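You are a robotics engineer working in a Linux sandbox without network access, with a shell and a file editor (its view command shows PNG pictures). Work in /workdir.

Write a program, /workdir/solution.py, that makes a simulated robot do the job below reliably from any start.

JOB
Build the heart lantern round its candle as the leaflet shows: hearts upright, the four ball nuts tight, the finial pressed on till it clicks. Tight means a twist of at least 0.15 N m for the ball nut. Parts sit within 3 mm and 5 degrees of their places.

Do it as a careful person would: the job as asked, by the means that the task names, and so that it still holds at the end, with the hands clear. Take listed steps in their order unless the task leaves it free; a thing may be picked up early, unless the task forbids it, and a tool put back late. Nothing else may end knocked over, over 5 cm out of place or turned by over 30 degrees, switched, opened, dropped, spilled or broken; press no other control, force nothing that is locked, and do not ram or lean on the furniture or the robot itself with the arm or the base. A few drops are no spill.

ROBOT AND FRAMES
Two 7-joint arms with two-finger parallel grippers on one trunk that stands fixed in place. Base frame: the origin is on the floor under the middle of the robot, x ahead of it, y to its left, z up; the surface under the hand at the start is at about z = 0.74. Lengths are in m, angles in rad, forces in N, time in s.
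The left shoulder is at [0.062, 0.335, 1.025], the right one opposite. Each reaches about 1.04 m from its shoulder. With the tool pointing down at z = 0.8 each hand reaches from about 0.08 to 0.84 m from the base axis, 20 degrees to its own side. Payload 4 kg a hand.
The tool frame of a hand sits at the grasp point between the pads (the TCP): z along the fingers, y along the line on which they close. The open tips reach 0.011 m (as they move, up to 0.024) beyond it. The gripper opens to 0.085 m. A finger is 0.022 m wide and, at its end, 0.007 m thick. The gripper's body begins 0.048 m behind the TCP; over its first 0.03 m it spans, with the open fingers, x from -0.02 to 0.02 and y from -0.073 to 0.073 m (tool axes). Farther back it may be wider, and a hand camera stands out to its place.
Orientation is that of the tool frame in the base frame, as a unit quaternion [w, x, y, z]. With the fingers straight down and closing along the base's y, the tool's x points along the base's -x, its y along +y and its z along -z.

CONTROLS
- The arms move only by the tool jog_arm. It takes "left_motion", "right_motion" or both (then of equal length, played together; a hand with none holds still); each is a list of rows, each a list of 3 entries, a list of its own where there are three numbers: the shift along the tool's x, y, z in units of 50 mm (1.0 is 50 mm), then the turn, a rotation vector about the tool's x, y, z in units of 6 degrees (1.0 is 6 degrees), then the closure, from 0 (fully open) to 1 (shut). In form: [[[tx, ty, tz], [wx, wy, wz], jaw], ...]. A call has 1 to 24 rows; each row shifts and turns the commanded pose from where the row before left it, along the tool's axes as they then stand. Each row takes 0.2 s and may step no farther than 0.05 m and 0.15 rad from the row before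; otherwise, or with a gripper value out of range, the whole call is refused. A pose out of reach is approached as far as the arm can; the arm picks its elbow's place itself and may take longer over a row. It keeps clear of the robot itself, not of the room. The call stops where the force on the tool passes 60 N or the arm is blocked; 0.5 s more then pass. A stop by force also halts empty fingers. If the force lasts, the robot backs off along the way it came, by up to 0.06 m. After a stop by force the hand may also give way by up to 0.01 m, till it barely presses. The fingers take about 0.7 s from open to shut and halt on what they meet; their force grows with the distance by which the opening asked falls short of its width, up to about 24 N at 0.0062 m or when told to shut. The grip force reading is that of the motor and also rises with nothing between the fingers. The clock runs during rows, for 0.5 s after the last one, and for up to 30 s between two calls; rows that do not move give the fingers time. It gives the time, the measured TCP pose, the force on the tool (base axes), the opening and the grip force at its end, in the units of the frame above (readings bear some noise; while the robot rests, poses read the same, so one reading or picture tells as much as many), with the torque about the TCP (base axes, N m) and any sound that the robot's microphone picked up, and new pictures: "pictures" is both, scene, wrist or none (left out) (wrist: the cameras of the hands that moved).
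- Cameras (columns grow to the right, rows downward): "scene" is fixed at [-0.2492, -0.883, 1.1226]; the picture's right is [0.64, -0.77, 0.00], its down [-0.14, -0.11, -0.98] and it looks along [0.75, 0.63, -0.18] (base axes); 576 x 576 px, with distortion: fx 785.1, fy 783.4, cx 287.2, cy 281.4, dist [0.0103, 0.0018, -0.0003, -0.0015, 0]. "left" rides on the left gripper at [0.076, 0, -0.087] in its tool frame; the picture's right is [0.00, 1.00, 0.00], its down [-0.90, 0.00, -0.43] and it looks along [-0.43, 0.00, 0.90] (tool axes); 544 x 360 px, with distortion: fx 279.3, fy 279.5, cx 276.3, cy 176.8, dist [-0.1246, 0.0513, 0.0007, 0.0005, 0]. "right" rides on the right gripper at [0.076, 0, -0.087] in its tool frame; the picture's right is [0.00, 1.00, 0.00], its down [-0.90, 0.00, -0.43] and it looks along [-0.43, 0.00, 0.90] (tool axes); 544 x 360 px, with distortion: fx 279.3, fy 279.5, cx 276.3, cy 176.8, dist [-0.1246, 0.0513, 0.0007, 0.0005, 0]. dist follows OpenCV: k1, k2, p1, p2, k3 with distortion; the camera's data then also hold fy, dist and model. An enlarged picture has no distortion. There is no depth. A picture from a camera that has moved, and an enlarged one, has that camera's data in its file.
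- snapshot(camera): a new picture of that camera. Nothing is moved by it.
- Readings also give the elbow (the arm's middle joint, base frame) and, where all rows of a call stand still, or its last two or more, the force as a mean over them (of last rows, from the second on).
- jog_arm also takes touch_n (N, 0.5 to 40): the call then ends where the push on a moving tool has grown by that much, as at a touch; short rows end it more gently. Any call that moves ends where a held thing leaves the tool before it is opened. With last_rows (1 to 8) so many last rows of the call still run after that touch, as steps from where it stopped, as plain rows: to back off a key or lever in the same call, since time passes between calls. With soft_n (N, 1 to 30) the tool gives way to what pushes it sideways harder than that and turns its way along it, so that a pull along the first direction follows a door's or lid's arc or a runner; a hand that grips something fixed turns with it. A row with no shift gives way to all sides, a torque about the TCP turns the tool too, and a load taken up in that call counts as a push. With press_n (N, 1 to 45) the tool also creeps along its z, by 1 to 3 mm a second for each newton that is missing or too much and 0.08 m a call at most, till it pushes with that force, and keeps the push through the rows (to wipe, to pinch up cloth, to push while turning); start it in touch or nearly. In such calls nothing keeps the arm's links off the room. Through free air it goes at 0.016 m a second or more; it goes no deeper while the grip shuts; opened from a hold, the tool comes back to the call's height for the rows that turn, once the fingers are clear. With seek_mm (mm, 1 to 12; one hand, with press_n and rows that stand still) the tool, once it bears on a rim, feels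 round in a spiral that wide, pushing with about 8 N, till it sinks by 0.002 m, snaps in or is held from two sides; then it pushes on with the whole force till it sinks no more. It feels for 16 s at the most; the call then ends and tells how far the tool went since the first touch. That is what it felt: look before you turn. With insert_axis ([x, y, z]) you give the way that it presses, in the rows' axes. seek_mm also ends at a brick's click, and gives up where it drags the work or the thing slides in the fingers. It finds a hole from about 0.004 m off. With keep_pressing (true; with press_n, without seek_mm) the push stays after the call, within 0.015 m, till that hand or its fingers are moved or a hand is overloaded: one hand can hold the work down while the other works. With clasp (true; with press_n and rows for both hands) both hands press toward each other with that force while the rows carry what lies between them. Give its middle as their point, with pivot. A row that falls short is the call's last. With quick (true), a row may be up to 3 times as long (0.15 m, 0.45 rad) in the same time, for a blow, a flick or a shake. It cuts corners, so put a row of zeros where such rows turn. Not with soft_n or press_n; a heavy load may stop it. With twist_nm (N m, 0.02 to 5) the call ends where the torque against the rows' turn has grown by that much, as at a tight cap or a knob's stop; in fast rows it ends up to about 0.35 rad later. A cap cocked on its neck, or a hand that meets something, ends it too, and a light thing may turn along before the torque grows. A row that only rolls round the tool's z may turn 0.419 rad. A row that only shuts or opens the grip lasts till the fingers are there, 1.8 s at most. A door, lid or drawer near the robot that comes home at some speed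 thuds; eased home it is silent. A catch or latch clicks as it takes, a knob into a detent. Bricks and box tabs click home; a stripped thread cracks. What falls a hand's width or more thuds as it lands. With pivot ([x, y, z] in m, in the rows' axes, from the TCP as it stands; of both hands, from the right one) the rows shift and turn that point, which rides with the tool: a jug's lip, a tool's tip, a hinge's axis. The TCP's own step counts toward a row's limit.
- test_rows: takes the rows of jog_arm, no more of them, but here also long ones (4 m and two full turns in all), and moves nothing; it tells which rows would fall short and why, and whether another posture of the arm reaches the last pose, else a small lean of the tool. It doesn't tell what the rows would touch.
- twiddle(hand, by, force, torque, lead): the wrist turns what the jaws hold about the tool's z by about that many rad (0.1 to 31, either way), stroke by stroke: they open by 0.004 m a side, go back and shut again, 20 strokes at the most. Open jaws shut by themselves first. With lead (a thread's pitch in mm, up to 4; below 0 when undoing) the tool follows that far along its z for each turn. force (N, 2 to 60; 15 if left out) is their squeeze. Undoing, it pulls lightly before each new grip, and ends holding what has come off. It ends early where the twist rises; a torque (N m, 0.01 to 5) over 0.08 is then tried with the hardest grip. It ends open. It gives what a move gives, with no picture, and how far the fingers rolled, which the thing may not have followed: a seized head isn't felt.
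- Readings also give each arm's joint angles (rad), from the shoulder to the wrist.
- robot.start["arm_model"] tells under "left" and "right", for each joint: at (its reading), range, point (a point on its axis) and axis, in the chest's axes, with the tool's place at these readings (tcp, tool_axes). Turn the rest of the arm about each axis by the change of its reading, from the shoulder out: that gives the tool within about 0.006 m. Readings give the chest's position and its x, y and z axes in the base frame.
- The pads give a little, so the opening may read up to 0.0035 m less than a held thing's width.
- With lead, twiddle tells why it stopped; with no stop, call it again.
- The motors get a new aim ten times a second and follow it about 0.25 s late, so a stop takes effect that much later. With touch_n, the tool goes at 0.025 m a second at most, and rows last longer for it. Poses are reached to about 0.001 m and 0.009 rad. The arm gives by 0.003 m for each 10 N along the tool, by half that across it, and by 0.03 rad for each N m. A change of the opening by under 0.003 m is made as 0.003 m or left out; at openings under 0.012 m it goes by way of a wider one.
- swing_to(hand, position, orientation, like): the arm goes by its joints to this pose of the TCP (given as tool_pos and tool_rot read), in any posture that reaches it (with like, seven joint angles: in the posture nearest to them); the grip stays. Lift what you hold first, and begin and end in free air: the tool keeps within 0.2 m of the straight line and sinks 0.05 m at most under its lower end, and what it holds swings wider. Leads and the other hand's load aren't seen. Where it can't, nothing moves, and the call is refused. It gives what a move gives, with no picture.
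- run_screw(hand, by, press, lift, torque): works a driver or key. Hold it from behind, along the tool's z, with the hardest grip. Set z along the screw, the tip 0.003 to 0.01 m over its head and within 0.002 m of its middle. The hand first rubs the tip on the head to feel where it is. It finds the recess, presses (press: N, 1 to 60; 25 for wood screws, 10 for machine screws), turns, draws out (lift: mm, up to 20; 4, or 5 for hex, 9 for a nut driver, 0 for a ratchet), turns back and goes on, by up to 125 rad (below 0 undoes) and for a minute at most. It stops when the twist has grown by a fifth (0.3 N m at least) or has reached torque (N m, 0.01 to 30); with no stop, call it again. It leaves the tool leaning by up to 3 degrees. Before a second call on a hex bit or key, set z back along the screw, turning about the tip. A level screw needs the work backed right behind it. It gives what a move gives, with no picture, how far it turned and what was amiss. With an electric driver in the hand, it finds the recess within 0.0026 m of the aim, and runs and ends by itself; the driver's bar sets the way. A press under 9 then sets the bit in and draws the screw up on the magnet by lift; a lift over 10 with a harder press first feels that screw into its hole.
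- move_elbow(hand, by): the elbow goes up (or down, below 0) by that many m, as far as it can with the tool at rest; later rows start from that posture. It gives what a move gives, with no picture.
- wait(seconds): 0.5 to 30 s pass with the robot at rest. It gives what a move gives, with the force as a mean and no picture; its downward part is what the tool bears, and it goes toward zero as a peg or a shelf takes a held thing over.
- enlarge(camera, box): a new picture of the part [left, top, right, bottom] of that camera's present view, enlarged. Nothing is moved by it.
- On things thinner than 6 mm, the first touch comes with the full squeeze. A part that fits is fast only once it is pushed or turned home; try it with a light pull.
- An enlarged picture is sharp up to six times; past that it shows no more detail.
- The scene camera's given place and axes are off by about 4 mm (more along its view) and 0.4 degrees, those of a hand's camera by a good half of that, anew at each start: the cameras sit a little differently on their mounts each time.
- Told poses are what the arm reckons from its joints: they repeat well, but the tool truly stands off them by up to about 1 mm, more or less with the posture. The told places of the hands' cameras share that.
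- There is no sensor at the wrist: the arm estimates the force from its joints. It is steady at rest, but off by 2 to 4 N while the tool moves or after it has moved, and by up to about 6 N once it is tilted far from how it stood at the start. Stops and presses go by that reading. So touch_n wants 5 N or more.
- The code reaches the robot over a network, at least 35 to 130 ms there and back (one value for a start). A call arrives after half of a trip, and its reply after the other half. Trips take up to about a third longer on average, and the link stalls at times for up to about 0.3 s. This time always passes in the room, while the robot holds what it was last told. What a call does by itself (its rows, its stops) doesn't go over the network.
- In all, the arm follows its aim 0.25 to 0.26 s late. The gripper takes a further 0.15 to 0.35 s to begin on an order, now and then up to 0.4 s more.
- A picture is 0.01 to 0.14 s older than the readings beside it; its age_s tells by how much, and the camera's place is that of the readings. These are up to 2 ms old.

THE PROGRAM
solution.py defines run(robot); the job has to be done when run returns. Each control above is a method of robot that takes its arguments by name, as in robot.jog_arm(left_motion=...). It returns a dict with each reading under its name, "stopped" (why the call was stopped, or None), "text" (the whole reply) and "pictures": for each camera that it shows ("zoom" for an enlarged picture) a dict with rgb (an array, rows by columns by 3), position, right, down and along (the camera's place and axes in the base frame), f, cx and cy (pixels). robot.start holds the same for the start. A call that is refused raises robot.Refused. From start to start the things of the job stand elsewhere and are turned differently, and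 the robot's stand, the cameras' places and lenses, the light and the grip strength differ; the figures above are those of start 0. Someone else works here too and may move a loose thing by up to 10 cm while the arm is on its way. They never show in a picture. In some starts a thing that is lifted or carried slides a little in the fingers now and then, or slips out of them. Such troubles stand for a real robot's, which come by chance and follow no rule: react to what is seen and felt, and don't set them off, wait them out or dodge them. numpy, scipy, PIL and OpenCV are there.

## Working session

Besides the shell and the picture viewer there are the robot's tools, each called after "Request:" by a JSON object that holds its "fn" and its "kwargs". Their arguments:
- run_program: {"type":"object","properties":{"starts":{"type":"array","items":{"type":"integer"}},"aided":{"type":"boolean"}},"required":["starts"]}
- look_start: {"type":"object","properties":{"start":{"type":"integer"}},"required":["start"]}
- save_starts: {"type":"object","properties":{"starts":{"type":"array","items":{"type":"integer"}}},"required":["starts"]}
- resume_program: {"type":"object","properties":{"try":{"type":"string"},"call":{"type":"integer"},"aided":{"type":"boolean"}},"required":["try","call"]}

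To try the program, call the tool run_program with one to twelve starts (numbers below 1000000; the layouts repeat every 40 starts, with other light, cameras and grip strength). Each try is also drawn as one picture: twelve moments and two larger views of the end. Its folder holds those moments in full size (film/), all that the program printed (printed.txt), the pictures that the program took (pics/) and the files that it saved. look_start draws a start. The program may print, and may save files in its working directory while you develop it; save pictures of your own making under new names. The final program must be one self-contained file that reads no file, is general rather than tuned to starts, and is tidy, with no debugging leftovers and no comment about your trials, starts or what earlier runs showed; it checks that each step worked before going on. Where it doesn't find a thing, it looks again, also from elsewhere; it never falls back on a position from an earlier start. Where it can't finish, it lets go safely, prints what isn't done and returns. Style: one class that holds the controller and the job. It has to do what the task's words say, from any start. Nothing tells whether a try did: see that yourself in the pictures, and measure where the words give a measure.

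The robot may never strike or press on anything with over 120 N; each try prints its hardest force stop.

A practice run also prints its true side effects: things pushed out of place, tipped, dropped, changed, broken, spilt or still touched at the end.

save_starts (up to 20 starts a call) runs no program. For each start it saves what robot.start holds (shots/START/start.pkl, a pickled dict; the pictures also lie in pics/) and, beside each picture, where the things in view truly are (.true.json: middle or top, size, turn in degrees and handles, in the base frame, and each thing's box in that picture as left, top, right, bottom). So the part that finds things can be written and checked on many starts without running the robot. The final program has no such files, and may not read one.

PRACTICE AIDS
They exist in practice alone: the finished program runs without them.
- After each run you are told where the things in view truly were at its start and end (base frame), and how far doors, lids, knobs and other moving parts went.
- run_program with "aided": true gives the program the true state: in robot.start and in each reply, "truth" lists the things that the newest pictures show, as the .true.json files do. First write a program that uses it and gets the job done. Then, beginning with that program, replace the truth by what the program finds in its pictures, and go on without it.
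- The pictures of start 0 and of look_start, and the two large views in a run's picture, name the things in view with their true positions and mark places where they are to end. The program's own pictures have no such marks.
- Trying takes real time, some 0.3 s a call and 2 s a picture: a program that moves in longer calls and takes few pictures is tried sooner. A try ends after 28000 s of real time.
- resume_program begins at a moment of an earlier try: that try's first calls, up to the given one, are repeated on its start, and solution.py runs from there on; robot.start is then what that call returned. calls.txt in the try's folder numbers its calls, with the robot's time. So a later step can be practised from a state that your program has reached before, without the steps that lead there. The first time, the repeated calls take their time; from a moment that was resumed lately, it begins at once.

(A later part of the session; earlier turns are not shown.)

```bash
cd /workdir
for k in 85 87 90; do echo == $k; grep -E "EXAMINE|CKPT (the_roof|nut)" runs/032_start$k/log.txt | head -14; done; awk '/CKPT the_roof/{f=1} f{print; n++} n>75{exit}' runs/032_start85/log.txt | grep -v locate | cut -c1-135 | sed -n 18,66p
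```

```text
== 85
== CKPT the_roof call 291 t 457.7 real 1146
  EXAMINE #304 (419.1,197.9,749.0) y0.0 t0.0 tilt 0 h 11.0
  EXAMINE #348 (656.4,332.1,766.3) y173.6 t61.3 tilt 119 h 12.5
  EXAMINE #373 (647.6,314.9,766.3) y123.3 t30.6 tilt 149 h 12.9
  EXAMINE #401 (646.7,340.3,766.3) y-66.7 t31.2 tilt 149 h 12.9
  EXAMINE #427 (656.2,323.0,766.3) y118.2 t66.2 tilt 114 h 12.6
  EXAMINE #454 (645.7,312.7,766.3) y131.0 t27.3 tilt 153 h 12.7
  EXAMINE #504 (417.0,242.7,749.0) y0.0 t0.0 tilt 0 h 11.2
  EXAMINE #549 (665.2,331.9,766.3) y155.4 t69.4 tilt 111 h 12.4
  EXAMINE #574 (656.4,277.8,766.3) y173.6 t61.3 tilt 119 h 12.7
  EXAMINE #618 (636.7,272.1,766.3) y63.1 t34.0 tilt 146 h 12.7
  EXAMINE #644 (639.0,274.3,766.3) y-20.0 t44.5 tilt 135 h 12.8
  EXAMINE #685 (660.5,292.3,766.3) y173.6 t61.3 tilt 119 h 12.3
  EXAMINE #710 (655.2,287.1,766.3) y-176.9 t67.0 tilt 113 h 12.7
== 87
== CKPT the_roof call 288 t 441.2 real 1099
  EXAMINE #301 (449.0,305.5,751.3) y78.0 t67.5 tilt 112 h 11.5
  EXAMINE #328 (645.2,356.6,766.3) y101.5 t14.4 tilt 166 h 11.6
  EXAMINE #368 (650.1,363.8,766.3) y88.6 t61.1 tilt 119 h 11.0
  EXAMINE #394 (654.1,360.4,766.3) y-174.0 t62.4 tilt 118 h 11.0
  EXAMINE #419 (654.2,359.9,766.3) y178.4 t64.2 tilt 116 h 11.2
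  EXAMINE #444 (651.2,355.5,766.3) y154.7 t48.5 tilt 131 h 11.7
  EXAMINE #471 (492.8,376.7,764.0) y0.0 t0.0 tilt 0 h 9.5
== CKPT nut_1 call 493 t 961.7 real 2683
  EXAMINE #523 (636.6,355.3,766.3) y18.3 t31.5 tilt 149 h 11.5
  EXAMINE #561 (656.4,363.9,766.3) y133.5 t62.7 tilt 117 h 11.9
  EXAMINE #589 (653.3,368.4,766.3) y-164.5 t68.1 tilt 112 h 11.6
  EXAMINE #615 (655.2,361.0,766.3) y-169.2 t65.3 tilt 115 h 11.6
  EXAMINE #640 (643.9,365.8,766.3) y-106.8 t33.5 tilt 147 h 11.8
== 90
== CKPT the_roof call 337 t 528.4 real 1296
  EXAMINE #363 (658.7,290.4,764.0) y0.0 t0.0 tilt 0 h 10.6
== CKPT nut_1 call 384 t 795.1 real 2271
  EXAMINE #395 (528.2,330.0,764.0) y0.0 t0.0 tilt 0 h 10.2
== CKPT nut_2 call 416 t 1038.2 real 3266
  EXAMINE #427 (505.7,427.8,751.3) y88.6 t61.1 tilt 119 h 12.0
  EXAMINE #468 (642.6,339.8,766.3) y178.4 t64.2 tilt 116 h 12.0
  EXAMINE #493 (633.3,335.3,766.3) y113.9 t17.9 tilt 162 h 12.3
  EXAMINE #535 (636.7,340.9,766.3) y88.6 t61.1 tilt 119 h 11.8
  EXAMINE #562 (637.4,336.3,766.3) y152.9 t38.7 tilt 141 h 12.2
  EXAMINE #588 (646.0,328.4,766.3) y-178.7 t59.4 tilt 121 h 12.0
  EXAMINE #614 (634.4,332.0,766.3) y120.4 t38.1 tilt 142 h 12.2
  EXAMINE #641 (643.9,327.2,766.3) y178.4 t64.2 tilt 116 h 12.0
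  EXAMINE #666 (644.3,339.4,766.3) y-178.7 t59.4 tilt 121 h 12.1
  #309 t493 l  (419.2,197.6,770.0) y-45.3 t0.1 F [0.0, -0.8, 1.1] Mz 0.02 w39.9 q-0.2,0.2 {'touch_n': 8.0}  
  #310 t494 l  (419.3,197.6,770.2) y-45.3 t0.1 F [0.4, -0.6, 1.3] Mz 0.02 w23.5 q-0.2,0.2   
  #311 t495 l  (419.5,198.0,782.2) y-45.2 t0.3 F [1.3, -0.9, -0.4] Mz -0.06 w23.5 q-0.2,0.2   
  #312 t497 l  (419.4,197.9,925.6) y-45.2 t0.3 F [-0.5, -1.2, -1.7] Mz 0.02 w23.5 q-0.3,0.3   
  #313 t499 l  (659.4,319.9,925.7) y-0.5 t0.2 F [-0.4, 0.2, -0.3] Mz 0.06 w23.5 q-0.0,-0.0   
  #314 t501 l  (658.8,319.4,804.5) y-0.5 t0.2 F [0.4, -0.1, -0.9] Mz 0.08 w23.5 q-0.0,-0.0   
  #315 t503 l  (659.4,319.2,784.7) y-0.5 t0.1 F [0.2, -0.1, 1.8] Mz 0.1 w23.5 q-0.0,-0.0 {'touch_n': 5} STOP 6: touch 
  #316 t504 l  (659.4,319.2,784.6) y-0.5 t0.1 F [0.5, -0.2, 1.5] Mz 0.1 w41.6 q-0.0,-0.0   
  #317 t506 l  (659.6,319.5,835.2) y-0.5 t0.2 F [-0.4, -0.4, -0.4] Mz 0.04 w41.6 q-0.0,-0.0   
  #318 t507 l  (659.4,319.2,895.5) y-0.5 t0.1 F [0.9, -0.6, 0.5] Mz 0.0 w41.6 q-0.0,-0.0   
  #319 t510 l  (622.3,282.6,894.6) y44.9 t40.0 F [-1.1, -0.4, 1.0] Mz -0.08 w41.6 q0.7,-1.4   
  #320 t512 l move_elbow (623.0,283.1,894.7) y44.9 t40.2 F [-0.6, -1.1, -0.6] Mz 0.1 w41.6 q0.2,-1.9 {'by': 0.2}  
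  #321 t514 l  (622.7,282.4,827.6) y44.9 t40.1 F [-0.5, -1.7, 0.6] Mz 0.34 w41.6 q0.3,-2.1   
  fit73 spot #322 (658.9,318.5,766.3) y45.0 t80.0 d [-0.1  0.1  0. ] q1.00
  #323 t515 l  (638.3,298.8,800.2) y44.9 t40.0 F [-0.5, -1.3, 1.2] Mz 0.13 w41.6 q0.3,-2.1   
  #324 t516 l  (650.4,309.5,782.0) y44.9 t40.1 F [-0.6, -1.3, 1.2] Mz 0.08 w41.6 q0.3,-2.1 {'touch_n': 8.0}  
  #325 t518 l  (650.3,309.3,782.2) y44.9 t40.1 F [-0.4, -1.5, 1.2] Mz 0.1 w23.5 q0.3,-2.1   
  #326 t519 l  (650.1,309.6,794.0) y45.0 t40.0 F [0.3, -1.9, 0.3] Mz 0.21 w23.5 q0.3,-2.1   
  #327 t521 l  (650.0,309.9,841.9) y44.9 t39.8 F [0.7, -1.6, 0.1] Mz 0.33 w23.5 q0.3,-2.0   
  #328 t525 l  (650.2,330.3,842.0) y135.0 t40.2 F [-0.5, 0.2, 1.3] Mz 0.08 w23.5 q-0.9,-2.1   
  #329 t529 l move_elbow (650.2,329.6,841.7) y134.8 t40.1 F [0.9, 0.6, 0.3] Mz -0.01 w23.5 q-0.3,-1.2 {'by': 0.2}  
  #330 t530 l  (649.8,329.8,801.6) y134.8 t40.2 F [-0.6, 0.1, 0.8] Mz 0.03 w23.5 q-0.3,-1.0   
  #331 t531 l move_elbow (649.9,329.5,801.8) y134.8 t40.1 F [-1.7, -0.2, 0.7] Mz 0.01 w23.5 q-0.2,-0.9 {'by': 0.2}  
  #332 t533 l  (651.0,329.6,783.5) y134.8 t40.2 F [0.2, 0.0, 2.5] Mz -0.06 w23.5 q-0.2,-0.9 {'touch_n': 5} STOP 6: touch 
  #333 t534 l  (650.1,330.0,783.7) y134.8 t40.2 F [0.1, 0.1, 1.3] Mz 0.03 w41.6 q-0.2,-0.9   
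  #334 t536 l  (627.7,352.7,821.7) y134.8 t40.2 F [0.3, -0.6, 0.5] Mz 0.01 w41.6 q-0.1,-0.9   
  #335 t537 l  (626.9,352.7,895.9) y134.9 t40.1 F [-0.9, 0.5, 0.1] Mz -0.05 w41.6 q-0.0,-1.2   
  #336 t543 l  (647.1,333.1,895.8) y-18.1 t15.9 F [-1.1, -0.1, -0.1] Mz 0.04 w41.6 q-0.3,0.4   
  #337 t547 l  (659.8,320.2,895.8) y-121.8 t0.3 F [-0.7, -1.2, 0.3] Mz 0.1 w41.6 q-0.6,1.8   
  #338 t548 l move_elbow (659.8,320.0,896.2) y-121.7 t0.3 F [0.1, -0.4, 0.0] Mz 0.0 w41.6 q-0.3,2.0 {'by': 0.2}  
  #339 t550 l  (660.2,319.9,836.1) y-121.7 t0.3 F [-0.2, -0.7, -0.4] Mz 0.15 w41.6 q-0.3,2.0   
  fit74 spot #340 (656.8,332.8,766.3) y135.0 t0.0 d [-0.1  0.   0. ] q1.00
  #342 t551 l  (660.1,320.0,836.4) y-121.7 t0.3 F [-0.2, -1.0, -0.5] Mz 0.16 w41.6 q-0.3,2.0   
  #343 t555 l  (660.2,319.9,835.3) y-1.3 t0.2 F [0.8, 0.2, 0.1] Mz 0.06 w41.6 q0.2,0.1   
  #345 t556 l  (660.1,320.4,837.0) y-1.4 t0.2 F [0.7, 0.2, -0.1] Mz 0.02 w41.6 q0.2,0.1   
  #346 t560 l  (658.5,319.9,836.7) y119.1 t0.3 F [-1.0, -1.0, 0.8] Mz 0.03 w41.6 q0.7,-1.7   
  #347 t562 l move_elbow (658.2,320.4,837.1) y119.0 t0.3 F [0.9, -1.7, 0.6] Mz 0.06 w41.6 q0.3,-1.9 {'by': 0.2}  
  fit75 examine #348 (656.4,332.1,767.5) y0.0 t0.0 d [-0.4 -0.6  1.2] q0.93
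  EXAMINE #348 (656.4,332.1,766.3) y173.6 t61.3 tilt 119 h 12.5
  #349 t564 l  (658.1,320.2,845.7) y119.1 t0.3 F [0.5, -1.7, -0.7] Mz -0.03 w41.6 q0.3,-1.9   
  #350 t568 l  (638.5,334.3,845.7) y-6.4 t11.7 F [0.4, -1.4, 0.5] Mz -0.02 w41.6 q-0.3,-0.1   
  fit76 spot #351 (655.8,332.3,766.3) y173.6 t61.3 d [-0.   0.1  0. ] q1.00
  #352 t570 l  (646.1,333.6,811.1) y-6.3 t11.7 F [0.4, 0.2, -0.4] Mz -0.01 w41.6 q-0.2,-0.1   
  #353 t571 l  (651.6,332.5,786.3) y-6.3 t11.7 F [-0.2, -0.7, 2.2] Mz 0.17 w41.6 q-0.2,-0.1 {'touch_n': 8.0}  
  #354 t572 l  (651.5,332.7,786.6) y-6.4 t11.7 F [0.1, -0.4, 2.4] Mz 0.17 w23.5 q-0.2,-0.1   
  #355 t574 l  (651.9,332.3,798.5) y-6.4 t11.7 F [-0.4, 0.4, -0.8] Mz 0.03 w23.5 q-0.2,-0.1   
  #356 t575 l  (651.3,332.7,846.8) y-6.4 t11.7 F [-0.5, -0.5, -1.2] Mz -0.02 w23.5 q-0.3,-0.0   
  #357 t577 l  (663.3,320.2,846.1) y0.2 t12.2 F [0.4, -1.6, 1.5] Mz 0.1 w23.5 q-0.2,-0.1   
  #358 t578 l  (663.5,319.7,806.9) y0.2 t12.1 F [-0.6, -1.0, 1.7] Mz 0.04 w23.5 q-0.2,-0.1   
```

```bash
cd /workdir && wc -l src/*.py dev.py && cat src/10_head.py src/20_kit.py
```

```text
  232 src/10_head.py
  108 src/20_kit.py
  208 src/30_motion.py
  200 src/40_vision.py
  227 src/50_find.py
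  179 src/60_handle.py
  164 src/70_job.py
  186 src/80_top.py
   64 src/90_run.py
   97 dev.py
 1665 total
"""Builds the heart lantern round its candle, step by step as the leaflet shows."""

from itertools import product
from types import SimpleNamespace

import cv2
import numpy as np
from scipy.ndimage import map_coordinates
from scipy.optimize import least_squares
from scipy.spatial.transform import Rotation

MM = 0.001
DEG = np.pi / 180
UP = np.array([0.0, 0.0, 1.0])
TABLE = 0.74
HANDS = ("left", "right")
OTHER = {"left": "right", "right": "left"}
ALL_ROUND = np.arange(24) * np.pi / 12
QUARTERS = np.arange(4) * np.pi / 2


# ---------------------------------------------------------------- geometry

def turn(vector):
    return cv2.Rodrigues(np.array(vector, float))[0]


def turn_of(matrix):
    return Rotation.from_matrix(matrix[:3, :3]).as_rotvec()


def frame(place=(0, 0, 0), rotation=None, yaw=0.0):
    pose = np.eye(4)
    pose[:3, :3] = turn(yaw * UP) if rotation is None else rotation
    pose[:3, 3] = place
    return pose


def inverse(pose):
    return frame(-pose[:3, :3].T @ pose[:3, 3], pose[:3, :3].T)


def apply(pose, points):
    return np.asarray(points) @ pose[:3, :3].T + pose[:3, 3]


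def raised(pose, height):
    return frame(height * UP) @ pose


def backed(pose, way):
    """A tool pose drawn back along the fingers."""
    return pose @ frame(-way * UP)


def yaw_of(pose):
    return np.arctan2(pose[1, 0], pose[0, 0])


def tilt_of(pose):
    return np.arccos(np.clip(pose[2, 2], -1, 1))


def wrap(angle, period=2 * np.pi):
    return (angle + period / 2) % period - period / 2


def apart(a, b):
    """Level distance between two poses."""
    return np.linalg.norm(a[:2, 3] - b[:2, 3])


def gap(a, b):
    """The distance and the angle between two poses."""
    return np.linalg.norm(a[:3, 3] - b[:3, 3]), np.linalg.norm(turn_of(inverse(a) @ b))


def blend(a, b, part):
    """The pose that lies part of the way from a to b."""
    change = inverse(a) @ b
    return a @ frame(part * change[:3, 3], turn(part * turn_of(change)))


def align(a, b):
    """The smallest rotation that turns direction a into direction b."""
    axis = np.cross(a, b)
    size = np.linalg.norm(axis)
    return turn(axis / max(size, 1e-12) * np.arctan2(size, np.dot(a, b)))


def downward(place, yaw=0.0, pitch=0.0):
    """A tool pose with the fingers down; a positive pitch lowers the camera's side."""
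    return frame(place, turn(yaw * UP) @ turn([0, np.pi - pitch, 0]))


def disc(radius, z=0.0, x=0.0, y=0.0, count=48):
    angle = np.arange(count) * 2 * np.pi / count
    return np.column_stack([x + radius * np.cos(angle), y + radius * np.sin(angle),
                            np.full(count, z)]) * MM


def drum(radius, height):
    """A cylinder with chamfered rims."""
    return np.vstack([disc(radius - 1), disc(radius, 1), disc(radius, height - 1), disc(radius - 1, height)])


def corners(xs, ys, zs):
    return lattice(xs, ys, zs) * MM


def square(half, z=0.0, x=0.0, y=0.0):
    return corners((x - half, x + half), (y - half, y + half), (z,))


def ball(radius, count=500):
    z = (2 * np.arange(count) + 1) / count - 1
    angle, ring = np.arange(count) * np.pi * (3 - 5 ** 0.5), np.sqrt(1 - z * z)
    return np.column_stack([ring * np.cos(angle), ring * np.sin(angle), z]) * radius * MM


def block(xs, ys, zs, rounding=0.0):
    """A solid between these bounds (mm), its upright edges rounded: (middle, half size, rounding)."""
    low, high = np.sort([xs, ys, zs], axis=1).T * MM
    return (low + high) / 2, (high - low) / 2, rounding * MM


def pillar(half, zs, rounded=False):
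    return block((-half, half), (-half, half), zs, half if rounded else 0.0)


def filling(solid, spacing=0.009):
    """Points all over a solid's surface."""
    middle, half, rounding = solid
    points = lattice(*[np.linspace(-h, h, int(2 * h / spacing) + 2) for h in half])
    points = points[(abs(points) > half - 1e-9).any(1)]
    if rounding:
        points[:, :2] *= rounding / np.maximum(np.hypot(*points[:, :2].T), rounding)[:, None]
    return points + middle


def distance(points, pose, solid):
    """Signed distance of points from a solid that stands at pose."""
    middle, half, rounding = solid
    out = abs(apply(inverse(pose), points) - middle) - half
    flat = out[..., :2] + rounding
    side = np.linalg.norm(np.maximum(flat, 0), axis=-1) + np.minimum(flat.max(-1), 0) - rounding
    return (np.hypot(np.maximum(side, 0), np.maximum(out[..., 2], 0))
            + np.minimum(np.maximum(side, out[..., 2]), 0))


def shadowed(eye, points, pose, solid, margin):
    """Which points a solid hides from the eye."""
    middle, half, _ = solid
    start = apply(inverse(pose), eye) - middle
    ray = apply(inverse(pose), points) - middle - start + 1e-12
    a, b = (-half - margin - start) / ray, (half + margin - start) / ray
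    enter, leave = np.minimum(a, b).max(-1), np.maximum(a, b).min(-1)
    return (enter < leave) & (leave > 0) & (enter < 1 - 3 * margin / np.linalg.norm(ray, axis=-1))


def span(reach, step):
    """Steps from -reach to reach."""
    return np.arange(-round(reach / step), round(reach / step) + 1) * step


def lattice(*axes):
    """All points with their coordinates from these ranges."""
    return np.stack(np.meshgrid(*axes, indexing="ij"), -1).reshape(-1, len(axes))


def steepest(layers):
    """The gradient, as a complex number, of whichever layer changes the most at each place."""
    slopes = np.array([np.gradient(layer, axis=0) + 1j * np.gradient(layer, axis=1) for layer in layers])
    return np.take_along_axis(slopes, abs(slopes).argmax(0)[None], 0)[0]


def trace(clouds, flats, spacing):
    """Points and short tangents along the joint outline of convex clouds; flats are their images."""
    rings = [cv2.convexHull(np.float32(flat), returnPoints=False)[:, 0] for flat in flats]
    rings = [np.r_[ring, ring[0]] for ring in rings]
    points, tangents = [], []
    for cloud, flat, ring in zip(clouds, flats, rings):
        run = np.r_[0, np.cumsum(np.linalg.norm(np.diff(flat[ring], axis=0), axis=1))]
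        count = int(np.clip(run[-1] / spacing, 12, 600))
        along = (np.arange(count) + 0.5) / count * run[-1]
        here, ahead, behind = (
            np.column_stack([np.interp((along + offset) % run[-1], run, values)
                             for values in np.hstack([cloud, flat])[ring].T]) for offset in (0, 0.3, -0.3))
        free = np.ones(count, bool)
        for other, hull in zip(flats, rings):
            if other is not flat:
                side, way = np.diff(other[hull], axis=0), here[:, None, 3:] - other[hull[:-1]]
                free &= (side[:, 0] * way[..., 1] < side[:, 1] * way[..., 0]).any(1)
        points.append(here[free, :3])
        tangents.append((ahead - behind)[free, :3])
    return np.vstack(points), np.vstack(tangents)


# ---------------------------------------------------------------- the gripper

OPENING = 0.0853
CAMERA = frame([0.0757, 0, -0.0866], turn([0, -25.5 * DEG, 0]) @ turn(90 * DEG * UP))


def tip_reach(width):
    """How far the fingertips reach beyond the TCP at this opening."""
    return np.sqrt(0.0575 ** 2 - (width / 2 - 0.0057) ** 2) - 0.033


def hand_solids(width):
    """The fingers, palm, cameras and wrist, in the tool frame."""
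    pad, tip = width / 2 / MM, tip_reach(width) / MM
    knuckle = 64 + 10 * width / OPENING
    solids = [block((-21, 21), (-43, 43), (-103, -48)), pillar(39, (-220, -103), True),
              block((-56, -32), (-18, 18), (-121, -82)), block((30, 100), (-14, 14), (-125, -86)),
              block((30, 82), (-47, 47), (-173, -148)), pillar(47, (-350, -220), True)]
    for side in (-1, 1):
        for half, inner, outer, zs in ((11, pad, pad + 7.5, (tip - 38, tip)),
                                       (11, pad + 7, pad + 14, (tip - 38, tip - 6)),
                                       (20, max(pad - 4, 1), pad + 14, (tip - 68, tip - 38)),
                                       (14, pad, min(pad + 36, knuckle), (tip - 62, tip - 38)),
                                       (14, 35, knuckle, (-98, tip - 62))):
            solids.append(block((-half, half), (side * inner, side * outer), zs))
    return solids


def pinch(height, width, yaw, pitch):
    """The tool pose, from a round thing's middle, that takes it there with the fingertips clear of the ground."""
    room, slope = height - 1.5 * MM, abs(np.sin(pitch))
    inset = min(0.011, 0.4 * room / max(slope, 0.01))
    depth = min((room - inset * slope) / np.cos(pitch), 0.0055)
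    return downward([0, 0, 0], yaw, pitch) @ frame([np.sign(pitch) * (inset - 0.011), 0, depth - tip_reach(width)])

# ---------------------------------------------------------------- the kit (mm)
# A part's origin is the middle of its foot; a nut's is the middle of its ball, and the
# finial's lies between its lobes. A post's grooves face its +x and +y, a panel's front its -y.

CORNERS = [(-55, -55), (55, -55), (55, 55), (-55, 55)]
PANEL = [block((-50.5, 50.5), (-2, 2), (0, 128))]
SOLIDS = {
    "leaflet": [block((-3, 40), (-215, 215), (0, 303))],
    "post rack": [block((-140, 140), (-115, 115), (0, 15))],
    "panel rack": [block((-150, 150), (-125, 125), (0, 30))],
    "base": [pillar(72, (0, 18))],
    "cup": [pillar(27, (0, 29), True)],
    "candle": [pillar(20, (0, 70), True), pillar(5, (70, 89), True)],
    "post": [pillar(5, (0, 12)), pillar(9, (12, 141)), pillar(3, (141, 156), True)],
    "red panel": PANEL,
    "pink panel": PANEL,
    "roof": [pillar(72, (0, 8)), pillar(34, (8, 14)), pillar(20, (14, 34))],
    "nut": [pillar(12, (-9, 12), True)],
    "finial": [block((-18, 18), (-7, 7), (-20, 8)), pillar(8, (-30, -20), True),
               pillar(3, (-39, -30), True)],
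}

# Outlines to be found in pictures: (clouds of points whose convex hulls make up the shape, colour,
# +1 where the inside has more of that colour, -1 where it has less, 0 where either may be).
LOBE = np.vstack([ball(1) * [8.7, 7, 11.6] @ turn([0, -25.5 * DEG, 0]) + [0.0082, 0, -0.0033], -0.0244 * UP])
LOBES = [LOBE, LOBE * [-1, 1, 1]]
LEAN = turn([0, 31 * DEG, 0])
COLLAR = np.vstack([disc(8, -30), disc(8, -27), disc(4, -24)])
POST_TOP = [corners(xs, ys, (141,)) for xs, ys in (((-9, 9), (-9, -2.6)), ((-9, -2.6), (-8.9, 9)),
                                                   ((-3, 4), (-3, 4)), ((2.6, 9), (2.6, 9)))]
PANEL_OUTLINE = ([([corners((-50.5, 50.5), (-2, 2), (6, 128))], "red", 1)]
                 + [([corners((x,), (-2, 2), (6, 128))], "red", 0) for x in (-50.5, 50.5)])
PANEL_ENDS = {side: [([corners((side * 50.5, side * 20), (-2, 2), (6, 128))], "red", 1),
                     ([corners((side * 50.5,), (-1.2, 1.2), (6,))], "red", 0),
                     ([corners((side * 50.5,), (-1.2, 1.2), (128,))], "any", 0)] for side in (-1, 1)}
OUTLINES = {
    "table": [([corners((0, 40), (-300, 300), (0,))], "white", 1)],
    "leaflet": [([corners((0, 60), (-210, 210), (0,)) @ LEAN], "white", 1)],
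    "post rack": [([corners((-140, 140), (-115, 115), (15,))], "warm", 1)],
    "panel rack": [([corners((-150, 150), (-125, 125), (30,))], "warm", 1)],
    "base": [([square(72, 18)], "white", 1), ([disc(27.6, 18)], "white", -1)]
    + [([square(5.3, 18, x, y)], "white", -1) for x, y in CORNERS],
    "roof": [([square(72, 8)], "white", 1)] + [([disc(3.6, 8, x, y)], "white", -1) for x, y in CORNERS],
    "cup": [([disc(26, 29)], "any", 0), ([disc(22, 29)], "any", 0), ([drum(27, 29)], "any", 0)],
    "candle": [([disc(19, 70)], "any", 0), ([drum(20, 70)], "any", 0)],
    "post": [(POST_TOP, "any", 0), ([corners((-9, 9), (-9, 9), (12, 141))], "any", 0)],
    "red panel": PANEL_OUTLINE,
    "pink panel": PANEL_OUTLINE,
    "stud": [([np.vstack([disc(3), disc(3, 5.5), disc(2, 7)])], "warm", 1)],
    "nut": [([ball(11.7)], "red", 1)],
    "finial": [(LOBES + [COLLAR, np.vstack([disc(4, -24), disc(4, -14)])], "red", 1)],
}

# How things rest on a level surface, the yaws (degrees) to try, and the least match that counts.
STANCES = {"leaflet": frame(rotation=LEAN), "nut": frame([0, 0, 0.009]),
           "finial": frame([0, 0, 0.007], turn([92.3 * DEG, 0, 0]))}
YAWS = {"leaflet": range(-24, 25, 2), "post rack": range(-30, 31, 2), "panel rack": range(-30, 31, 2),
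        "base": range(-45, 45, 3), "roof": range(-45, 45, 3), "finial": range(0, 360, 10)}
MATCH = {"table": 0.15, "leaflet": 0.2, "post rack": 0.45, "panel rack": 0.45, "cup": 0.4}
TALL = {"candle": (0,), "post": range(-40, 41, 10), "red panel": range(-60, 61, 3), "pink panel": range(-60, 61, 3)}
PLAY = {"cup": (3, 3, 0, 0, 0, 0), "candle": (3, 3, 0, 0, 0, 0), "nut": (3, 3, 0, 0, 0, 0),
        "finial": (3, 3, 0, 0, 0, 6), "post": (3, 3, 0, 0, 0, 2), "red panel": (2, 2, 0, 0, 0, 1),
        "pink panel": (2, 2, 0, 0, 0, 1)}
GIRTHS = {"base": 46.7, "cup": 54, "candle": 40, "post": 18, "red panel": 4, "pink panel": 4, "roof": 39, "nut": 24,
          "finial": (35.2, 14, 46.7)}
# How far a thing may swing (degrees), shift and sink in the fingers.
SLIDES = {"nut": (0, 3, 6), "red panel": (13, 1.2, 38), "pink panel": (13, 1.2, 38)}
COLOURS = {"white": [(0, 0.3, 0.7)], "warm": [(1, 0, -1)], "red": [(1, -1.6, 0.6)], "any": np.eye(3)}


def tipped(tilt):
    """The pose of a nut that lies on its side, its hole toward +x."""
    return frame([0, 0, 0.0113], turn([0, -tilt, 0]))


def skin(kind):
    """Points all over a thing."""
    return np.vstack([filling(solid) for solid in SOLIDS[kind]])


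def girth(kind, hold):
    """How wide a thing is between the fingers; hold is the tool's pose in its frame."""
    return np.broadcast_to(GIRTHS[kind], 3)[abs(hold[:3, 1]).argmax()] * MM


def opening(kind, hold):
    """How wide the fingers have to be on their way to a hold."""
    aside = abs(hold[1, 3]) if kind.endswith("panel") else 0
    return girth(kind, hold) + max(0.017, 2 * aside + 0.007)


def settled(kind, hold):
    """The hold as it is once a thing with flat faces has come to lie between the pads."""
    if kind not in ("post", "red panel", "pink panel"):
        return hold
    grip = inverse(hold)
    normal = grip[:3, abs(grip[1, :3]).argmax()]
    grip = frame(rotation=align(normal, [0, np.sign(normal[1]), 0])) @ grip
    return inverse(frame([0, -grip[1, 3], 0]) @ grip)


class Trouble(Exception):
    """A step didn't work out."""


class Stuck(Trouble):
    """A step didn't work out, and another try wouldn't help."""
```

```bash
cd /workdir && cat src/30_motion.py
```

```text
class LanternBuilder:
    """The controller and the job."""

    def __init__(self, robot):
        self.robot = robot
        self.reading = dict(robot.start)
        self.bias = {hand: np.zeros(3) for hand in HANDS}
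        self.aim = {hand: self.tool(hand) for hand in HANDS}
        self.jaw = {hand: 0.0 for hand in HANDS}
        self.mount = {hand: np.eye(4) for hand in HANDS}
        self.seen = dict(self.aim)
        self.held = {hand: None for hand in HANDS}
        self.things = []
        self.fixtures = []
        self.wall = np.inf
        chest = frame(self.reading["chest position"], np.array(self.reading["chest axes"]).T)
        model = self.reading["arm_model"]
        self.shoulder = {hand: apply(chest, model[hand]["point"][1]) for hand in HANDS}
        chain = np.array(model["left"]["point"][1::2] + [model["left"]["tcp"]])
        self.links = np.linalg.norm(np.diff(chain, axis=0), axis=1)

    # ------------------------------------------------------------ readings

    def call(self, control, **arguments):
        reply = getattr(self.robot, control)(**arguments)
        self.reading.update(reply)
        return reply

    def tool(self, hand):
        w, x, y, z = self.reading[hand + "_tool_rot"]
        return frame(self.reading[hand + "_tool_pos"] + self.bias[hand], Rotation.from_quat([x, y, z, w]).as_matrix())

    def width(self, hand):
        return self.reading[hand + "_grip_width"]

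    def force(self, hand):
        return np.array(self.reading[hand + "_contact_force"])

    # ------------------------------------------------------------ reach and room

    def stretch(self, hand, pose):
        """From the shoulder to the wrist."""
        return apply(pose, -self.links[2] * UP) - self.shoulder[hand]

    def posture(self, hand, pose):
        """The joint angles that reach a pose with the elbow up."""
        upper, fore = self.links[:2]
        way = self.stretch(hand, pose)
        length = np.clip(np.linalg.norm(way), upper - fore + MM, upper + fore - MM)
        heading = np.arctan2(way[1], way[0])
        bend = np.arccos((length ** 2 - upper ** 2 - fore ** 2) / (2 * upper * fore))
        lift = (np.arctan2(np.hypot(*way[:2]), way[2])
                - np.arccos((upper ** 2 + length ** 2 - fore ** 2) / (2 * upper * length)))
        wrist = (turn(heading * UP) @ turn([0, lift + bend, 0])).T @ pose[:3, :3]
        side = 1 if hand == "left" else -1
        return np.array([-side * heading, lift, 0, bend, side * np.arctan2(wrist[1, 2], wrist[0, 2]),
                         tilt_of(wrist), side * np.arctan2(-wrist[2, 1], wrist[2, 0])])

    def slack(self, hand, pose):
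        """How much farther the wrist could reach."""
        return self.links[:2].sum() - 0.011 - np.linalg.norm(self.stretch(hand, pose))

    def reaches(self, hand, pose):
        if self.slack(hand, pose) < 0:
            return False
        joints = abs(self.posture(hand, pose))
        return joints[3] < 2.3 and joints[4] < 2.0 and 0.3 < joints[5] < 1.9 and joints[6] < 2.65

    def strain(self, hand, pose):
        """How awkward a pose is for the wrist: rolled far, nearly straight or bent far."""
        bend, roll = abs(self.posture(hand, pose)[5:])
        least = min(bend, self.posture(hand, raised(pose, 0.08))[5] + 0.1)
        return 0.02 * roll + 0.5 * (max(roll - 2.3, 0) + max(0.55 - least, 0) + max(bend - 1.7, 0))

    def leaned(self, hand, pose):
        """The pose with the wrist leant toward the shoulder as far as the reach demands."""
        for _ in range(40):
            if self.slack(hand, pose) >= 0:
                break
            axis = np.cross(pose[:3, 2], pose[:3, 3] - self.shoulder[hand])
            pose = frame(pose[:3, 3], turn(axis / np.linalg.norm(axis) * DEG) @ pose[:3, :3])
        return pose

    def obstacles(self, without=()):
        """(pose, solid) of all that stands about."""
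        skipped = [*without, *self.held.values()]
        return self.fixtures + [(thing.pose, solid) for thing in self.things
                                if not thing.lost and not any(thing is other for other in skipped)
                                for solid in SOLIDS[thing.kind]]

    def body(self, width, thing=None):
        """Points on the hand and on what it holds, also once that has slid down, in the tool frame."""
        points = [filling(solid) for solid in hand_solids(width)]
        if thing:
            points += [apply(raised(thing.grip, slide), skin(thing.kind)) for slide in (0, 0.02)]
        return np.vstack(points)

    def clearance(self, poses, body, without=(), enough=0.03):
        """The least distance between a body at these poses and the things about."""
        points = np.vstack([apply(pose, body) for pose in poses])
        least = enough
        for pose, solid in self.obstacles(without):
            middle, size = apply(pose, solid[0]), abs(pose[:3, :3]) @ solid[1] + enough
            near = points[points[:, 2] < middle[2] + size[2]]
            near = near[(abs(near - middle) < size).all(1)]
            if len(near):
                least = min(least, distance(near, pose, solid).min())
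        return least

    # ------------------------------------------------------------ moving

    def between(self, hand, start, goal, step):
        """Poses from start to goal; the wrist rolls the way that its joint allows."""
        def split(pose):
            lean = align(-UP, pose[:3, 2])
            return np.r_[pose[:3, 3], turn_of(lean), yaw_of(lean.T @ pose[:3, :3])]

        first, change = split(start), split(goal) - split(start)
        short = wrap(change[6])
        for roll in (short, short - np.copysign(2 * np.pi, short)):
            change[6] = roll
            count = int(max(np.linalg.norm(change[:3]) / step,
                            (np.linalg.norm(change[3:6]) + abs(roll)) / min(0.13, 6 * step))) + 1
            path = [frame(p[:3], turn(p[3:6]) @ turn(p[6] * UP) @ np.diag([1, -1, -1]))
                    for p in first + np.outer(np.arange(1, count + 1) / count, change)]
            wrist = [self.reading[hand + "_joint angles"][6]]
            wrist += [self.posture(hand, pose)[6] for pose in path]
            if abs(short) < 0.1 or abs(np.unwrap(wrist)[-1]) < np.pi:
                break
        return path

    def follow(self, hand, path, rest=0, **options):
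        """Runs through the poses; gives the last reply."""
        rows, first = [], self.aim[hand]
        last = first
        for pose in list(path) + [path[-1]] * rest:
            change = inverse(last) @ pose
            shift, spin = change[:3, 3], turn_of(change)
            parts = int(max(np.linalg.norm(shift) / 0.0495, np.linalg.norm(spin) / 0.148)) + 1
            rows += [[(turn(-spin * k / parts) @ shift / parts / 0.05).tolist(),
                      (spin / parts / (6 * DEG)).tolist(), self.jaw[hand]] for k in range(parts)]
            last = pose
        for row in range(0, len(rows), 24):
            reply = self.call("jog_arm", **{hand + "_motion": rows[row:row + 24]}, **options)
            if reply["stopped"]:
                break
        if reply["stopped"]:
            way = last[:3, 3] - first[:3, 3]
            last = blend(first, last, (self.tool(hand) - first)[:3, 3] @ way / max(way @ way, 1e-9))
        shift, spin = gap(last, self.tool(hand))
        self.aim[hand] = self.tool(hand) if shift > 0.008 or spin > 3 * DEG or "press_n" in options else last
        self.check_hold(hand, reply)
        return reply

    def check_hold(self, hand, reply):
        """Notices when the held thing has slipped from the fingers."""
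        thing = self.held[hand]
        gone = self.width(hand) < MM or "left the tool" in (reply["stopped"] or "")
        if thing and gone and self.jaw[hand] == 1 and not thing.built:
            thing.pose, thing.lost, self.held[hand] = self.aim[hand] @ thing.grip, True, None
            raise Trouble(f"the {thing.kind} slipped from the fingers")

    def move(self, hand, goal, step=0.03, rest=0, **options):
        return self.follow(hand, self.between(hand, self.aim[hand], goal, step), rest, **options)

    def route(self, hand, start, goal, body):
        """Poses from over the start to over the goal, off the wall and at the lowest height that clears everything."""
        for height in np.arange(max(start[2, 3], goal[2, 3]), 1.2, 0.02):
            over = [raised(pose, height - pose[2, 3]) for pose in (start, goal)]
            across = [self.leaned(hand, pose) for pose in over[:1] + self.between(hand, *over, 0.04)]
            across = [frame([0, min(0, self.wall - 0.02 - apply(pose, body)[:, 1].max()), 0]) @ pose for pose in across]
            low = apart(start, goal) > 0.04 and min(apply(pose, body)[:, 2].min() for pose in across) < TABLE + 0.115
            if not low and self.clearance(across, body) > 0.016:
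                return over, across[1:]
        raise Trouble(f"there is no free way for the {hand} hand")

    def travel(self, hand, goal):
        """Up, across and down to the goal."""
        start, thing = self.aim[hand], self.held[hand]
        over, across = self.route(hand, start, goal, self.body(self.width(hand), thing))
        legs = [self.between(hand, start, over[0], 0.035), across, over[1:] + self.between(hand, over[1], goal, 0.03)]
        for leg in legs:
            leg = [self.leaned(hand, pose) for pose in leg]
            if abs(leg[-1] - self.aim[hand]).max() < 1e-6:
                continue
            if self.follow(hand, leg, rest=1)["stopped"]:
                raise Trouble(f"the {hand} hand was stopped on its way")
            aside = np.cross(self.stretch(hand, leg[-1]), UP)
            if abs((self.reading[hand + "_elbow"] - self.shoulder[hand]) @ aside) > 0.07 * np.linalg.norm(aside):
                self.call("move_elbow", hand=hand, by=0.2)
        shift, spin = gap(self.leaned(hand, goal), self.tool(hand))
        if shift > 0.008 or spin > 3 * DEG:
            raise Trouble(f"the {hand} hand didn't get to its place")

    def set_jaw(self, hand, width):
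        """Opens or shuts the fingers; gives the opening that they come to."""
        self.jaw[hand] = float(np.clip(1 - width / OPENING, 0, 1))
        self.follow(hand, [self.aim[hand]])
        return self.width(hand)

    def use(self, hand):
        """Takes the other hand out of the way."""
        self.park(OTHER[hand])

    def park(self, hand):
        self.travel(hand, downward([0.45, 1.15 * self.shoulder[hand][1], 1.08], np.pi))
```

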